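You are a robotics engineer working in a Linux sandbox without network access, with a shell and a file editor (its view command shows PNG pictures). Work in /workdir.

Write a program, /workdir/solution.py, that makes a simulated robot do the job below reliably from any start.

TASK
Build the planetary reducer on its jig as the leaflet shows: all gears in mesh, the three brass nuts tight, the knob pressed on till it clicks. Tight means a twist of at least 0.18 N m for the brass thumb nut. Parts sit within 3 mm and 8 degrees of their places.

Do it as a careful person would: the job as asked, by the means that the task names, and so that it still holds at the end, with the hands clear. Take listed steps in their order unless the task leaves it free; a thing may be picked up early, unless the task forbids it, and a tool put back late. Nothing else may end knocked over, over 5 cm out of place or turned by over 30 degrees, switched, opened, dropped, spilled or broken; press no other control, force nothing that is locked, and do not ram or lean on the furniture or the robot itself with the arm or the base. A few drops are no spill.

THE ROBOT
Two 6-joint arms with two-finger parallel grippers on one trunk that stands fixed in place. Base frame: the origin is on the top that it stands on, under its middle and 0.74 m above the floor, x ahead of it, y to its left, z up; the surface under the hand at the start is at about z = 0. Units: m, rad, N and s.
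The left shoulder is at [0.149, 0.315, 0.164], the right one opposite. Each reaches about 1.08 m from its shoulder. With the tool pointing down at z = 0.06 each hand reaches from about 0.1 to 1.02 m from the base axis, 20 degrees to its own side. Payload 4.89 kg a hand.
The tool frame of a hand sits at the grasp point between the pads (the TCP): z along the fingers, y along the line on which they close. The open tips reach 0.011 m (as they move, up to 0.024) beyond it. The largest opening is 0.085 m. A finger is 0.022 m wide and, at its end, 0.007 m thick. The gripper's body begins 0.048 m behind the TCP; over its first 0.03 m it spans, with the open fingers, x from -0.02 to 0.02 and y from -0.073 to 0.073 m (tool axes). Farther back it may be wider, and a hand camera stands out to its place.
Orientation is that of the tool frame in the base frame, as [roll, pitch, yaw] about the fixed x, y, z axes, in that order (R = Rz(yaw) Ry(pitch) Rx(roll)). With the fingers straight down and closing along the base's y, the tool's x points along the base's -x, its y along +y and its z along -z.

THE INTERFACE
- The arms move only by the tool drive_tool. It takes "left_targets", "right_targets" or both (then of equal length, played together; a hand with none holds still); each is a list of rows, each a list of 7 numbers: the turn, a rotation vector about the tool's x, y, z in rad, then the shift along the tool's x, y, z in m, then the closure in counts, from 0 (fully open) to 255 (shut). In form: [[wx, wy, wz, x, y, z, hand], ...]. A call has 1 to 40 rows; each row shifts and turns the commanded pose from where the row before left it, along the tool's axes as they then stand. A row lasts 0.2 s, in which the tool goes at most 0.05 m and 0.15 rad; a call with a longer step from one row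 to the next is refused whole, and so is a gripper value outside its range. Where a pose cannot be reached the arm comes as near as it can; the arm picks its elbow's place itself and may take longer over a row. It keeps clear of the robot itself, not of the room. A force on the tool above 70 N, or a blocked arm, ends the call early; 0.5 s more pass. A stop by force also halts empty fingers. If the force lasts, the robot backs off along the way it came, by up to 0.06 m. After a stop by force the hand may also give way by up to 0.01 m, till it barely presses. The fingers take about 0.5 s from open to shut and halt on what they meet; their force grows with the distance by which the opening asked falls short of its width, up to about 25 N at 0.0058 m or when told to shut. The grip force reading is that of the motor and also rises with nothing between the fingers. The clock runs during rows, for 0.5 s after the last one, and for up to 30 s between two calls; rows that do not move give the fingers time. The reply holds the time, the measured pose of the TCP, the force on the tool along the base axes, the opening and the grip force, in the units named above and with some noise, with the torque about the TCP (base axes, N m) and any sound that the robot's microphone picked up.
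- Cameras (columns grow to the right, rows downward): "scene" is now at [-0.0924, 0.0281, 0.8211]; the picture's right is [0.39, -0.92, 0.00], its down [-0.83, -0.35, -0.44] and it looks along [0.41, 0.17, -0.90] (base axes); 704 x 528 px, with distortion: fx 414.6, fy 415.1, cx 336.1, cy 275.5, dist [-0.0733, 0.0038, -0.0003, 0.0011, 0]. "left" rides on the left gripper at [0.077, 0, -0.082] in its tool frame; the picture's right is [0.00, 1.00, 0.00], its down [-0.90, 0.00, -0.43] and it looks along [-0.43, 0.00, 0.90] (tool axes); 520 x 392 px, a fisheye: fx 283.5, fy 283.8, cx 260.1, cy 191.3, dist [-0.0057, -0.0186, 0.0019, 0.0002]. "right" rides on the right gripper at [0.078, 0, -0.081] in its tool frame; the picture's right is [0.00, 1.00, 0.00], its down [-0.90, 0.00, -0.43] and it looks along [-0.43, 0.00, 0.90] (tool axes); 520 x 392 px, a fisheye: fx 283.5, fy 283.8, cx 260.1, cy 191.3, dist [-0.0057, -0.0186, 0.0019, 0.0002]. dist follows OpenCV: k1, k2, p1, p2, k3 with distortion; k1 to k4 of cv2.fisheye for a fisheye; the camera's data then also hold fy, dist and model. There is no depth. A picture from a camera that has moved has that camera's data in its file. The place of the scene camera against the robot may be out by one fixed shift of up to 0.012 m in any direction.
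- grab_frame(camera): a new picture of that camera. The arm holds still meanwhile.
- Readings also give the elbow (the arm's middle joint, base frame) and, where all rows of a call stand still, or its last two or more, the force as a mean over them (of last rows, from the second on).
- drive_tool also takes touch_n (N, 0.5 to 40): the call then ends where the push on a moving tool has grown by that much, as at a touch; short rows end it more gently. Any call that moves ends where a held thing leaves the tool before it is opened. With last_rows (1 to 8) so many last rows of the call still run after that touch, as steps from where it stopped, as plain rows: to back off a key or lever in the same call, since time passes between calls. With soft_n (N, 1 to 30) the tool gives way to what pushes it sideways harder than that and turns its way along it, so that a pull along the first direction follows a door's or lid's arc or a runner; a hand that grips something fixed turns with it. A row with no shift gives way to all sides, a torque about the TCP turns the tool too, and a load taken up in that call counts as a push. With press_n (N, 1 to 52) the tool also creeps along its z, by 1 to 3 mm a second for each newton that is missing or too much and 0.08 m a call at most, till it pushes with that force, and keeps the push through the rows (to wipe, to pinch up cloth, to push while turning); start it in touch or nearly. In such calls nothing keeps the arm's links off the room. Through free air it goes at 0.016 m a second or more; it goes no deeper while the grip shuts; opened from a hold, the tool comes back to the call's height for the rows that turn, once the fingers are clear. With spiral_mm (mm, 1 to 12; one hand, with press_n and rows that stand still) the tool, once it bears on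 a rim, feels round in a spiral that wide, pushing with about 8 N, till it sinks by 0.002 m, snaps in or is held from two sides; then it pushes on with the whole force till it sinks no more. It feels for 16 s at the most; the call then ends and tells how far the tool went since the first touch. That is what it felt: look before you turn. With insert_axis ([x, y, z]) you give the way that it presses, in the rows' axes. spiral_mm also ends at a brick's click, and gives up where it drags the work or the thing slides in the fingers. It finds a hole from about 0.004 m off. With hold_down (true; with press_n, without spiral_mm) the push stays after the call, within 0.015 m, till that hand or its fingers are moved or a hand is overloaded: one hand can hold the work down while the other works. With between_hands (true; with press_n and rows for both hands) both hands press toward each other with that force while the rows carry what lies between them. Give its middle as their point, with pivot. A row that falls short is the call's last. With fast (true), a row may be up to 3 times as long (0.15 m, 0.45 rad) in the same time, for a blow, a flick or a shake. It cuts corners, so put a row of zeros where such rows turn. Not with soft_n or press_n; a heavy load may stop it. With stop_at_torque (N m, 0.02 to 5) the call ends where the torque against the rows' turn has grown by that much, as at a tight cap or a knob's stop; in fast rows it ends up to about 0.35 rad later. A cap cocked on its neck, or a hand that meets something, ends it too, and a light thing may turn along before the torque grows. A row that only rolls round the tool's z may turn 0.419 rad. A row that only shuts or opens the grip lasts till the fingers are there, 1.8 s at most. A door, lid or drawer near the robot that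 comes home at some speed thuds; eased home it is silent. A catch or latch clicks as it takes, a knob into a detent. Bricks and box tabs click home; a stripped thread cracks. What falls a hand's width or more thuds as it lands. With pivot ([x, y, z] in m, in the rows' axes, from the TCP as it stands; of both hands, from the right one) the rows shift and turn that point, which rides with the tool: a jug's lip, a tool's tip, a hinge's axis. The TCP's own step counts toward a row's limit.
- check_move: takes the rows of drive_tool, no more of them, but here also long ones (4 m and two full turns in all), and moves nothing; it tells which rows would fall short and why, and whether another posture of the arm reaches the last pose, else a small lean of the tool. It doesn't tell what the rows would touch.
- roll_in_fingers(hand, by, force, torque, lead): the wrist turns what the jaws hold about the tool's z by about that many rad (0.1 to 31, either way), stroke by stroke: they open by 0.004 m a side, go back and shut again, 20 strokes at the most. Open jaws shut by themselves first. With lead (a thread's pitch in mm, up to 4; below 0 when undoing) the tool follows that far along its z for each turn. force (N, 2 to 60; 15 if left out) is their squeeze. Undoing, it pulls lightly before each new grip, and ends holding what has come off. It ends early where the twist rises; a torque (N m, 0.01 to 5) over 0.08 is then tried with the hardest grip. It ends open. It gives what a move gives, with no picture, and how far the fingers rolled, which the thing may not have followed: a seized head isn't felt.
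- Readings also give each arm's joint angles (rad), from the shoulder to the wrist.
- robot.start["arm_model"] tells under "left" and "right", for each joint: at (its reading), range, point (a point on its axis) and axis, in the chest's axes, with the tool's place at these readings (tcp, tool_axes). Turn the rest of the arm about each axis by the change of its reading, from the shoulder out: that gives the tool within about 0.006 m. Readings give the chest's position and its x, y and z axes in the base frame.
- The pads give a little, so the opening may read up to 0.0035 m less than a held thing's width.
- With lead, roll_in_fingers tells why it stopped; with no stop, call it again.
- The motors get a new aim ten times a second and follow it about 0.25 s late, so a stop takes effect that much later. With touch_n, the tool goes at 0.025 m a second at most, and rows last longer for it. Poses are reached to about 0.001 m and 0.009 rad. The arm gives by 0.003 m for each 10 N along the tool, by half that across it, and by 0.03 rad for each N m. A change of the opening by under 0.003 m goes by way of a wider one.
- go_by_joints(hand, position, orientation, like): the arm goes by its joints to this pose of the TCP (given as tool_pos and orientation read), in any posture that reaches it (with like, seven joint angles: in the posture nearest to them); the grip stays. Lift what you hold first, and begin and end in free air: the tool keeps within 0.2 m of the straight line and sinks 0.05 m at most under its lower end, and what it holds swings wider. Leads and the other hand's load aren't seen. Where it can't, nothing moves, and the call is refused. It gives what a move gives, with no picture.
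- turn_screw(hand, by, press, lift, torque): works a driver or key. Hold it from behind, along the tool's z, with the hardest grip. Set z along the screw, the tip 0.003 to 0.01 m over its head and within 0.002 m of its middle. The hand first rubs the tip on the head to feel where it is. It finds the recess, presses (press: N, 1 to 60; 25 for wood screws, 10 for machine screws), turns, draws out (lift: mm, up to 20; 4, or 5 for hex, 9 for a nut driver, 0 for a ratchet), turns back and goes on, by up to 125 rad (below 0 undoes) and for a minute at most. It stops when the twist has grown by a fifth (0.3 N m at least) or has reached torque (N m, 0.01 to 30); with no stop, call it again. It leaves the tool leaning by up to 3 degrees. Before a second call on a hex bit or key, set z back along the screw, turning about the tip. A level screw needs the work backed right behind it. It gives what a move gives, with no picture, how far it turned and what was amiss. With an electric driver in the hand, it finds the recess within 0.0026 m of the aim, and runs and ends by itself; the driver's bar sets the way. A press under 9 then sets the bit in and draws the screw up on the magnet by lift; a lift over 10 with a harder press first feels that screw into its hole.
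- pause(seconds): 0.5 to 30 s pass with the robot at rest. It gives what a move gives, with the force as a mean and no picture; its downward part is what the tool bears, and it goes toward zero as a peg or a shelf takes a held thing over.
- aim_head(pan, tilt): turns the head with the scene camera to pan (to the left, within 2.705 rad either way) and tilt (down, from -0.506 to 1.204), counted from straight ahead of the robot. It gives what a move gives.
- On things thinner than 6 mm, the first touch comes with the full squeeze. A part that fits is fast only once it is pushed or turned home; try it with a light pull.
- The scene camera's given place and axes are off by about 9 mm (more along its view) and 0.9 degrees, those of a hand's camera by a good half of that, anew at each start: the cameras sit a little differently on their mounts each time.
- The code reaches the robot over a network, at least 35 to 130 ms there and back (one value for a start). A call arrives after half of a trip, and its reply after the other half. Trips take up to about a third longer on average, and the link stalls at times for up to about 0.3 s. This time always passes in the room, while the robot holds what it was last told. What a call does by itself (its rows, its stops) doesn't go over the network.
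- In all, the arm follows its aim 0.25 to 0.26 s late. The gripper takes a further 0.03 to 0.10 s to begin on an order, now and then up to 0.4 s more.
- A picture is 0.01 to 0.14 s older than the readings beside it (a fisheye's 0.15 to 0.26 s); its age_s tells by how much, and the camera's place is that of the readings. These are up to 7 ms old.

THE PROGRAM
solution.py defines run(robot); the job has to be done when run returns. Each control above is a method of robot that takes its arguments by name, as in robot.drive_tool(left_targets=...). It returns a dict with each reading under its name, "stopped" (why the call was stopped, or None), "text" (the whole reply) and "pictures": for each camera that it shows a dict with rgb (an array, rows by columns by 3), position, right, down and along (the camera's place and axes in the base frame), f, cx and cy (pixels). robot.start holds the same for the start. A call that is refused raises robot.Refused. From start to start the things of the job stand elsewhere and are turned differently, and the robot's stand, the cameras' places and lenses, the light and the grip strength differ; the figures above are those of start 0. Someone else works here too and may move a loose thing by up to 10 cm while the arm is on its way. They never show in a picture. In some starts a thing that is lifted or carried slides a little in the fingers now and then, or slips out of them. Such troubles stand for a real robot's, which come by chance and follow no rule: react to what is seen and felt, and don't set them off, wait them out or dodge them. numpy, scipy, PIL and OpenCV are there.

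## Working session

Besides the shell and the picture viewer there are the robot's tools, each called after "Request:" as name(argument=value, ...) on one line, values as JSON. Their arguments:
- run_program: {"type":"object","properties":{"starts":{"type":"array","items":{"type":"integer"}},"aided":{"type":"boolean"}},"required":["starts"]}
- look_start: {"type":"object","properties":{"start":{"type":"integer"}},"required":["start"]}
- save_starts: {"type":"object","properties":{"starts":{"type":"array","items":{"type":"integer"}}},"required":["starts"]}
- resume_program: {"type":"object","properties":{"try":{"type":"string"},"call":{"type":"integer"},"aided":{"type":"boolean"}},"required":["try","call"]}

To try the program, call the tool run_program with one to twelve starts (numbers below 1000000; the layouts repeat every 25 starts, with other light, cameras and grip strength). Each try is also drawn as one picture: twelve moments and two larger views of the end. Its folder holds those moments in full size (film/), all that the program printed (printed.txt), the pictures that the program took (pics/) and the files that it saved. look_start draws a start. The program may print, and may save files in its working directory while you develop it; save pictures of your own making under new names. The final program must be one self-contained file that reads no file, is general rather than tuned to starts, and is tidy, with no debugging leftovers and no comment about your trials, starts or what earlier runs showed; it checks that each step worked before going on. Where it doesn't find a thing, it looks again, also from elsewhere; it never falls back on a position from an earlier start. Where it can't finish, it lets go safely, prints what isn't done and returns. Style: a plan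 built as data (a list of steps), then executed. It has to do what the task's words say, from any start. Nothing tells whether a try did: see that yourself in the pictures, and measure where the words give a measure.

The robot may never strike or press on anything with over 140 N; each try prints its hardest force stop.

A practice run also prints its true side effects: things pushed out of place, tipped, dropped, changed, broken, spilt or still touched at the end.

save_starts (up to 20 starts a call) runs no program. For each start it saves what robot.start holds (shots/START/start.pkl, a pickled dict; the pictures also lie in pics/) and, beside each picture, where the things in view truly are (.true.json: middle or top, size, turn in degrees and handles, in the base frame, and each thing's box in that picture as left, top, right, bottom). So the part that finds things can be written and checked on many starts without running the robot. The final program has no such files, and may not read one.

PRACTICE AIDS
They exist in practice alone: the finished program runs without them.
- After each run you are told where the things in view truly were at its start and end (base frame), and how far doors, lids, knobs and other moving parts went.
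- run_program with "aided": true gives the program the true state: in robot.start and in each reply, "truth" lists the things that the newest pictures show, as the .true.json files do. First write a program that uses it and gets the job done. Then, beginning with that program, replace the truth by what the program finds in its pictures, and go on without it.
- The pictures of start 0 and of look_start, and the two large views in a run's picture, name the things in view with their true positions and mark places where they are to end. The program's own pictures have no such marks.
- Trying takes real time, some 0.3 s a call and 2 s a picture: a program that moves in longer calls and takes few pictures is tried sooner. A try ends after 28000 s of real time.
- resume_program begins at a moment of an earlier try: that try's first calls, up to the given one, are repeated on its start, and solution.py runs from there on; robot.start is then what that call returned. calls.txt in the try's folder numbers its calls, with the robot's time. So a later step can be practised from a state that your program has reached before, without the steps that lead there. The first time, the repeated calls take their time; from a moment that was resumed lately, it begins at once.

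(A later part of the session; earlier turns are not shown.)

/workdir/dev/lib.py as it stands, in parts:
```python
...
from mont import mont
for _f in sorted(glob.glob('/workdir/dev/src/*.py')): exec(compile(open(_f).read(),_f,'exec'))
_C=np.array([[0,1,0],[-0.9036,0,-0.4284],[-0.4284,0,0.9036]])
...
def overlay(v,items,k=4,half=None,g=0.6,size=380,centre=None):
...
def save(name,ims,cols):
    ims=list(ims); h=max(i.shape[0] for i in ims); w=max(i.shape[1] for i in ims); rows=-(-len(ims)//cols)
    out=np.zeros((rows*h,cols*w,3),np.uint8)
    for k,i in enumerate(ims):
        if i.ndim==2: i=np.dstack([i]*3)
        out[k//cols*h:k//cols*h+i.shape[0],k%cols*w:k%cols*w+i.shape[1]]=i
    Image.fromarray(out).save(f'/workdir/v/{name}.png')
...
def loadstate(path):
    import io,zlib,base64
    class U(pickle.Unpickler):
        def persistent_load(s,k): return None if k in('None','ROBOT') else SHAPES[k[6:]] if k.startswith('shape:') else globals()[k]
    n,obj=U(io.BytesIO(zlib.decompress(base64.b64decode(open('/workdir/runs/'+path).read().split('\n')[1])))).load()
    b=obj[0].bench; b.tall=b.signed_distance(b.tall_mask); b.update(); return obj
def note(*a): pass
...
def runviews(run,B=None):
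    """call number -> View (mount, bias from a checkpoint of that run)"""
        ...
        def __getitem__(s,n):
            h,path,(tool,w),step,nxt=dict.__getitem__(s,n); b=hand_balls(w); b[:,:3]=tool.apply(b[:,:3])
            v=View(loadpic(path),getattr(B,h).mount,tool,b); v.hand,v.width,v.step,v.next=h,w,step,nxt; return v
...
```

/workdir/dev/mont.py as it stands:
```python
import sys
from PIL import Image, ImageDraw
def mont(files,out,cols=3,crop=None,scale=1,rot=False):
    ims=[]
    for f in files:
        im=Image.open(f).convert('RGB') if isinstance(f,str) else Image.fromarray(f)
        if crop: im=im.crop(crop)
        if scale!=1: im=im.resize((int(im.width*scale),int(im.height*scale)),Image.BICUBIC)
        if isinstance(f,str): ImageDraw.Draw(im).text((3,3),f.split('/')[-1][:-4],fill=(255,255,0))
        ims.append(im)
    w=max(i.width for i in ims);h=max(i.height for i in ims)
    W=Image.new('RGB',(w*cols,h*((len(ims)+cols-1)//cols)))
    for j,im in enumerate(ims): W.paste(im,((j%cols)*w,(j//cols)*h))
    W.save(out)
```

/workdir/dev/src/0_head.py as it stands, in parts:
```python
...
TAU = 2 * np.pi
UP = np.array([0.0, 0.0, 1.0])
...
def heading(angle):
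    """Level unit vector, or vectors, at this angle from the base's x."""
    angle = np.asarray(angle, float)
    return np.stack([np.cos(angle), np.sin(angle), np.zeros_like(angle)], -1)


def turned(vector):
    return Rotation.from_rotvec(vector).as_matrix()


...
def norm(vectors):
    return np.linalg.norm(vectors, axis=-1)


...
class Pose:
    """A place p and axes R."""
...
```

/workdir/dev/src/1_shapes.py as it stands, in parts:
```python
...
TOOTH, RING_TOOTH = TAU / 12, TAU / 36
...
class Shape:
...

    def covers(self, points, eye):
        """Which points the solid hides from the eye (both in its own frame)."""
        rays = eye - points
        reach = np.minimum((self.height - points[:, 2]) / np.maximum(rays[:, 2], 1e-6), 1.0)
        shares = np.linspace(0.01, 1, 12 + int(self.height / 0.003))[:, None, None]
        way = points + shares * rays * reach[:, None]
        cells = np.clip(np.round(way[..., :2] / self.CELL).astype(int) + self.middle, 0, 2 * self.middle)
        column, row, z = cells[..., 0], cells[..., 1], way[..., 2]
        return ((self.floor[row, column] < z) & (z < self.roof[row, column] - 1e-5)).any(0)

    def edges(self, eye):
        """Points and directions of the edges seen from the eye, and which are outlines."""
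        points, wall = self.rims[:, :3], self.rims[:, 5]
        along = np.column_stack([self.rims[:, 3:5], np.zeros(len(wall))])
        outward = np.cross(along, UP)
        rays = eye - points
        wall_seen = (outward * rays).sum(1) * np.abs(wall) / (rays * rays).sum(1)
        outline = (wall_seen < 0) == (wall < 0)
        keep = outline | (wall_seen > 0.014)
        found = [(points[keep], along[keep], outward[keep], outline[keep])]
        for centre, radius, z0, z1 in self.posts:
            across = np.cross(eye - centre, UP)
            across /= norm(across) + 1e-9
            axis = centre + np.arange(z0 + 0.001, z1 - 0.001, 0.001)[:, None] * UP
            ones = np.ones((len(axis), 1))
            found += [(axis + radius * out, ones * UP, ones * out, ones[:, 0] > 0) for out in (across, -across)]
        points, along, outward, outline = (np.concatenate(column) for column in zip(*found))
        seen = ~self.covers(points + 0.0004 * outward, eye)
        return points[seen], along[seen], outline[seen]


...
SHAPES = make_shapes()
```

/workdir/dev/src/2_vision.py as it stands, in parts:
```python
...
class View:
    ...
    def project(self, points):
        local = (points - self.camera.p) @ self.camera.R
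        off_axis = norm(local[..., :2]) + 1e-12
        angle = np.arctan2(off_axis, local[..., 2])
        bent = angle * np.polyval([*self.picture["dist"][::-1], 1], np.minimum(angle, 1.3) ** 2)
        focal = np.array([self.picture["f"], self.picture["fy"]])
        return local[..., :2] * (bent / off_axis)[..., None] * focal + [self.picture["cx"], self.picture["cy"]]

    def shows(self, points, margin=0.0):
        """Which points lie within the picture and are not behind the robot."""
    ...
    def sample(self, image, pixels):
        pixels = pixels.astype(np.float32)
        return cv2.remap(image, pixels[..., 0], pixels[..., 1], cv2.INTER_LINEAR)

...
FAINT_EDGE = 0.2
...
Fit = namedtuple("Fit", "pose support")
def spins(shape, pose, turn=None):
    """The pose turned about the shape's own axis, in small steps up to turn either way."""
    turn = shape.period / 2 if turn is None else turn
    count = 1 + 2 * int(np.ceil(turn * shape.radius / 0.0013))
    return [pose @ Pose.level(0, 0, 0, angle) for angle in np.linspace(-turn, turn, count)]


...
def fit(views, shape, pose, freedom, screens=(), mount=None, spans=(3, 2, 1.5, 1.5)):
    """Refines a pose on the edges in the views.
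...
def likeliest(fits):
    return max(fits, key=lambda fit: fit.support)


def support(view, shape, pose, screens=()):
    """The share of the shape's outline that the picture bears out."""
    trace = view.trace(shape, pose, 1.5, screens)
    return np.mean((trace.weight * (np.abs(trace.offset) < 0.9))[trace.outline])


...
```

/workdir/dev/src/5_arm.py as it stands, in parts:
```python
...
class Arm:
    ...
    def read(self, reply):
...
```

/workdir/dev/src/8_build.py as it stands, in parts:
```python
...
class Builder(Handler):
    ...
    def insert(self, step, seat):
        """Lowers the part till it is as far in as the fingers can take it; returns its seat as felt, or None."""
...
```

```bash
cd /workdir; cp -r dev/src dev/src_027; cat > /tmp/p1.py <<'E'
import re
def sub(f,a,b,n=1):
    s=open(f).read(); assert s.count(a)>=1,(f,a); assert n==0 or s.count(a)==n,(f,a,s.count(a)); open(f,'w').write(s.replace(a,b))
def between(f,a,b,new):
    s=open(f).read(); i=s.index(a); j=s.index(b,i) if b else len(s); open(f,'w').write(s[:i]+new+s[j:])
E
cp /tmp/p1.py dev/ed.py
cat > /tmp/p2.py <<'E'
import sys; sys.path.insert(0,'/workdir/dev')
from ed import *
f='/workdir/dev/src/1_shapes.py'
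between(f,'    def covers(self','        found = [(points[keep]','''    def column(self, points):
        """The solid's lowest and highest level at these points (here and below in its own frame)."""
        cells = np.clip(np.round(points[..., :2] / self.CELL).astype(int) + self.middle, 0, 2 * self.middle)
        return self.floor[cells[..., 1], cells[..., 0]], self.roof[cells[..., 1], cells[..., 0]]

    def gaps(self, points):
        """How far the points are from the solid and from the room under it."""
        rims = self.rims[self.rims[:, 5] < 0][::2]
        aside = norm(points[..., None, :2] - rims[:, :2])
        above = np.maximum(points[..., None, 2] - rims[:, 2], 0)
        return np.minimum(np.hypot(aside, above).min(-1), points[..., 2] - self.column(points)[1])

    def covers(self, points, eye):
        """Which points the solid hides from the eye."""
        rays = (eye - points) / norm(eye - points)[:, None]
        depth = np.where(rays[:, 2] > 0, self.height - points[:, 2], points[:, 2])
        reach = np.clip(depth / (np.abs(rays[:, 2]) + 1e-6), 0, 2 * self.radius + self.height)
        shares = np.linspace(0.01, 1, 12 + int(self.height / 0.003))[:, None, None]
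        way = points + shares * rays * reach[:, None]
        floor, roof = self.column(way)
        return ((floor + 1e-5 < way[..., 2]) & (way[..., 2] < roof - 1e-5)).any(0)

    def edges(self, eye):
        """Points and directions of the edges seen from the eye, and which are outlines."""
        points, wall = self.rims[:, :3], self.rims[:, 5]
        along = np.column_stack([self.rims[:, 3:5], np.zeros(len(wall))])
        outward = np.cross(along, UP)
        rays = eye - points
        wall_seen = (outward * rays).sum(1) * np.abs(wall) / (rays * rays).sum(1)
        outline = (wall_seen < 0) == (wall * rays[:, 2] < 0)
        keep = outline | (wall_seen > 0.014)
''')
f='/workdir/dev/src/2_vision.py'
open(f,'a').write('''

# ---------------------------------------------------------------- a part that lies anyhow

VOXEL = np.array([0.0015, 0.0015, 0.0025])
EDGE_WAYS = 6
ANYHOW = np.array([0.003, 0.003, 0.003, 0.15, 0.15, 0.15])
REVERSIBLE = ("ring", "cover", "bearing", "planet", "knob")


def edge_way(normals):
    """The numbers of the directions nearest to these normals in a picture."""
    return np.round(np.arctan2(normals[:, 1], normals[:, 0]) * EDGE_WAYS / np.pi).astype(int) % EDGE_WAYS


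def strange_edges(view, things):
    """For each direction, a picture of the edges that the (shape, pose) things do not explain, spread out a little."""
    slopes = np.stack(np.gradient(view.tone, axis=(1, 0)), -1)
    sharp = np.array([1.5 * norm(slopes @ heading(way * np.pi / EDGE_WAYS)[:2]) for way in range(EDGE_WAYS)])
    edges = np.clip(sharp / FAINT_EDGE / 3, 0, 1) * (sharp > 0.9 * sharp.max(0))
    explained = np.zeros(edges.shape, np.uint8)
    for thing in things:
        _, pixels, normals, _ = view.edges(*thing, [other for other in things if other is not thing])
        for turn in (-1, 0, 1):
            explained[(edge_way(normals) + turn) % EDGE_WAYS, *np.round(pixels).astype(int).T[::-1]] = 1
    spread = cv2.getStructuringElement(cv2.MORPH_ELLIPSE, (5, 5))
    edges = [edge * (1 - 0.7 * cv2.dilate(known, spread)) for edge, known in zip(edges, explained)]
    return [(255 * cv2.GaussianBlur(cv2.dilate(edge, spread), (0, 0), 0.8)).astype(np.uint8) for edge in edges]


def attitudes(kind):
    """Axes that cover all the ways in which a kind can lie."""
    shape = SHAPES[kind]
    step = 0.25 if shape.radius < 0.025 else 0.18
    for tilt in np.arange(0, TAU / 4 + step / 2 if kind in REVERSIBLE else np.pi + step / 2, step):
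        for toward in np.linspace(0, TAU, 1 + int(TAU * abs(np.sin(tilt)) / step), endpoint=False):
            for spin in (0, TOOTH / 2) if shape.period == TOOTH else (0,):
                yield turned(toward * UP) @ turned([0, tilt, 0]) @ turned((spin - toward) * UP)


def vote(views, kind, low, high, things):
    """Rough poses, the likeliest first, for a kind whose middle is in the box from low to high."""
    shape = SHAPES[kind]
    middle = shape.height / 2 * UP
    size, rim = (np.ceil(span / VOXEL).astype(int) for span in (high - low, np.hypot(shape.radius, middle[2])))
    voxels = low + (np.moveaxis(np.indices(size + 2 * rim), 0, -1) - rim) * VOXEL
    volumes = []
    for view in views:
        pixels = np.array([view.project(sheet) for sheet in voxels], np.float32).reshape(len(voxels), -1, 2)
        volumes.append([view.sample(edges, pixels).reshape(voxels.shape[:3]) for edges in strange_edges(view, things)])
    found, centre = [], (low + high) / 2
    for axes in attitudes(kind):
        score = np.zeros(size, np.float32)
        for view, volume in zip(views, volumes):
            points, along, _ = shape.edges((view.camera.p - centre) @ axes + middle)
            pick = np.linspace(0, len(points) - 1, 50).astype(int)
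            points, along = (points[pick] - middle) @ axes.T, along[pick] @ axes.T
            ahead = view.project(centre + points + 0.0002 * along) - view.project(centre + points)
            votes = np.zeros(size, np.uint16)
            for (x, y, z), way in zip(np.round(points / VOXEL).astype(int) + rim, edge_way(ahead[:, ::-1] * [1, -1])):
                votes += volume[way][x:x + size[0], y:y + size[1], z:z + size[2]]
            score += votes
        sunk = -((shape.rims[:, :3] - middle) @ axes[2]).min() - 0.003 > low[2] + np.arange(size[2]) * VOXEL[2]
        score[:, :, sunk] = 0
        place = low + np.array(np.unravel_index(score.argmax(), size)) * VOXEL
        found.append(Fit(Pose(place - axes @ middle, axes), score.max()))
    return [found.pose for found in sorted(found, key=lambda found: -found.support)]


def locate(views, kind, low, high, things):
    """The best fit, in all views at once, of a kind that lies among the things with its middle in a box."""
    shape, fits = SHAPES[kind], [Fit(None, 0.0)]
    for pose in vote(views, kind, low, high, things)[:10]:
        try:
            pose = fit(views, shape, pose, ANYHOW, things, spans=(5, 4, 3)).pose
            pose = max(spins(shape, pose), key=lambda pose: sum(support(view, shape, pose, things) for view in views))
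            fits.append(fit(views, shape, pose, ANYHOW, things))
        except Trouble:
            continue
        note("candidate", fits[-1].support, fits[-1].pose.p, np.degrees(fits[-1].pose.tilt))  # DEV
        if fits[-1].support > 0.8:
            break
    return likeliest(fits)
''')
E
python3 /tmp/p2.py; python3 --version
cat > dev/e5.py <<'E'
from lib import *
import lib
lib.note=lambda *a: print('   ',*[np.round(x,3) if not isinstance(x,str) else x for x in a])
def near(run,P,r=0.33,after=0):
    B,V=runviews(run); out=[]
    for n in V.keys():
        if n<after or dict.__getitem__(V,n)[2] is None: continue
        v=V[n]
        if norm(v.camera.p-P)<r and v.shows(np.array([P]))[0]: out.append((n,v))
    return B,out
if __name__=='__main__':
  for run,P,after in (('027_start10',[0.17,0.513,0.02],50),('027_start9',[0.3,0.18,0.03],107),('027_start5',[0.177,0.485,0.015],73)):
    B,out=near(run,np.array(P),after=after); print(run,B.bench.jig.p,[(n,v.hand[0],np.round((v.camera.p-P)*100).astype(int).tolist()) for n,v in out][:14])
E
dev/py e5.py; grep -i -h 'bearing' runs/027_start5/*.txt | tail -3 | cut -c1-300; ls runs/027_start5 | head -20
```

```text
Python 3.13.15
027_start10 [0.29336835 0.27981523 0.        ] [(102, 'l', [6, 11, 18]), (104, 'l', [6, 12, 18]), (106, 'l', [6, 12, 18]), (108, 'l', [6, 12, 18]), (110, 'l', [6, 12, 18]), (112, 'l', [6, 12, 18]), (114, 'l', [6, 12, 18]), (116, 'l', [6, 12, 18]), (118, 'l', [6, 12, 18]), (120, 'l', [6, 12, 18])]
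027_start9 [0.29265705 0.17985622 0.        ] [(111, 'r', [-9, 0, 25]), (113, 'r', [-5, 0, 15]), (115, 'r', [23, -10, 13])]
027_start5 [0.29279471 0.37960004 0.        ] [(103, 'l', [6, 15, 14]), (97, 'r', [12, -6, 18]), (99, 'r', [16, -7, 23]), (107, 'r', [6, -17, 23])]
bearing: the part slipped out of the fingers
bearing: the arm fell short of its aim
Stopped: no bearing was found.  Not done: bearing, output carrier, ring, planet, planet, planet, middle carrier, ring, planet, planet, planet, sun, cover, nut, nut, nut, knob.
calls.txt
film
film.png
log.txt
pics
printed.txt
solution.py
state_0.b64
state_1.b64
```

```bash
cd /workdir; cat > /tmp/p3.py <<'E'
import sys; sys.path.insert(0,'/workdir/dev')
from ed import *
f='/workdir/dev/src/2_vision.py'
sub(f,'''        for turn in (-1, 0, 1):
            explained[(edge_way(normals) + turn) % EDGE_WAYS, *np.round(pixels).astype(int).T[::-1]] = 1
''','''        columns, rows = np.round(pixels).astype(int).T
        for turn in (-1, 0, 1):
            explained[(edge_way(normals) + turn) % EDGE_WAYS, rows, columns] = 1
''')
E
python3 /tmp/p3.py; cat > dev/e6.py <<'E'
from e5 import *
B,V=runviews('027_start9'); B=loadstate('027_start9/state_1.b64')[0]; vs=[V[n] for n in (111,113,115)]; J=B.bench.jig
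things=[(SHAPES['jig'],J)]+[(SHAPES[k],p) for k,p in B.stack]
t=time.time(); f=locate(vs,'bearing',J.p+[-0.075,-0.075,0.004],J.p+[0.075,0.075,0.1],things); print(time.time()-t,f.support,f.pose.p-J.p)
ims=[overlay(v,[(SHAPES['bearing'],f.pose,things)],half=60) for v in vs]
save('a',ims,3)
E
dev/py e6.py
```

```text
    candidate 0.584 [0.293 0.188 0.032] 88.065
    candidate 0.429 [0.265 0.182 0.019] 74.979
    candidate 0.421 [0.294 0.168 0.043] 71.481
    candidate 0.362 [0.298 0.168 0.037] 74.166
    candidate 0.406 [0.283 0.164 0.026] 83.534
    candidate 0.603 [0.288 0.188 0.032] 87.263
    candidate 0.416 [0.298 0.157 0.019] 72.113
5.10384464263916 0.60284716 [-0.00440187  0.00838543  0.0319629 ]
```

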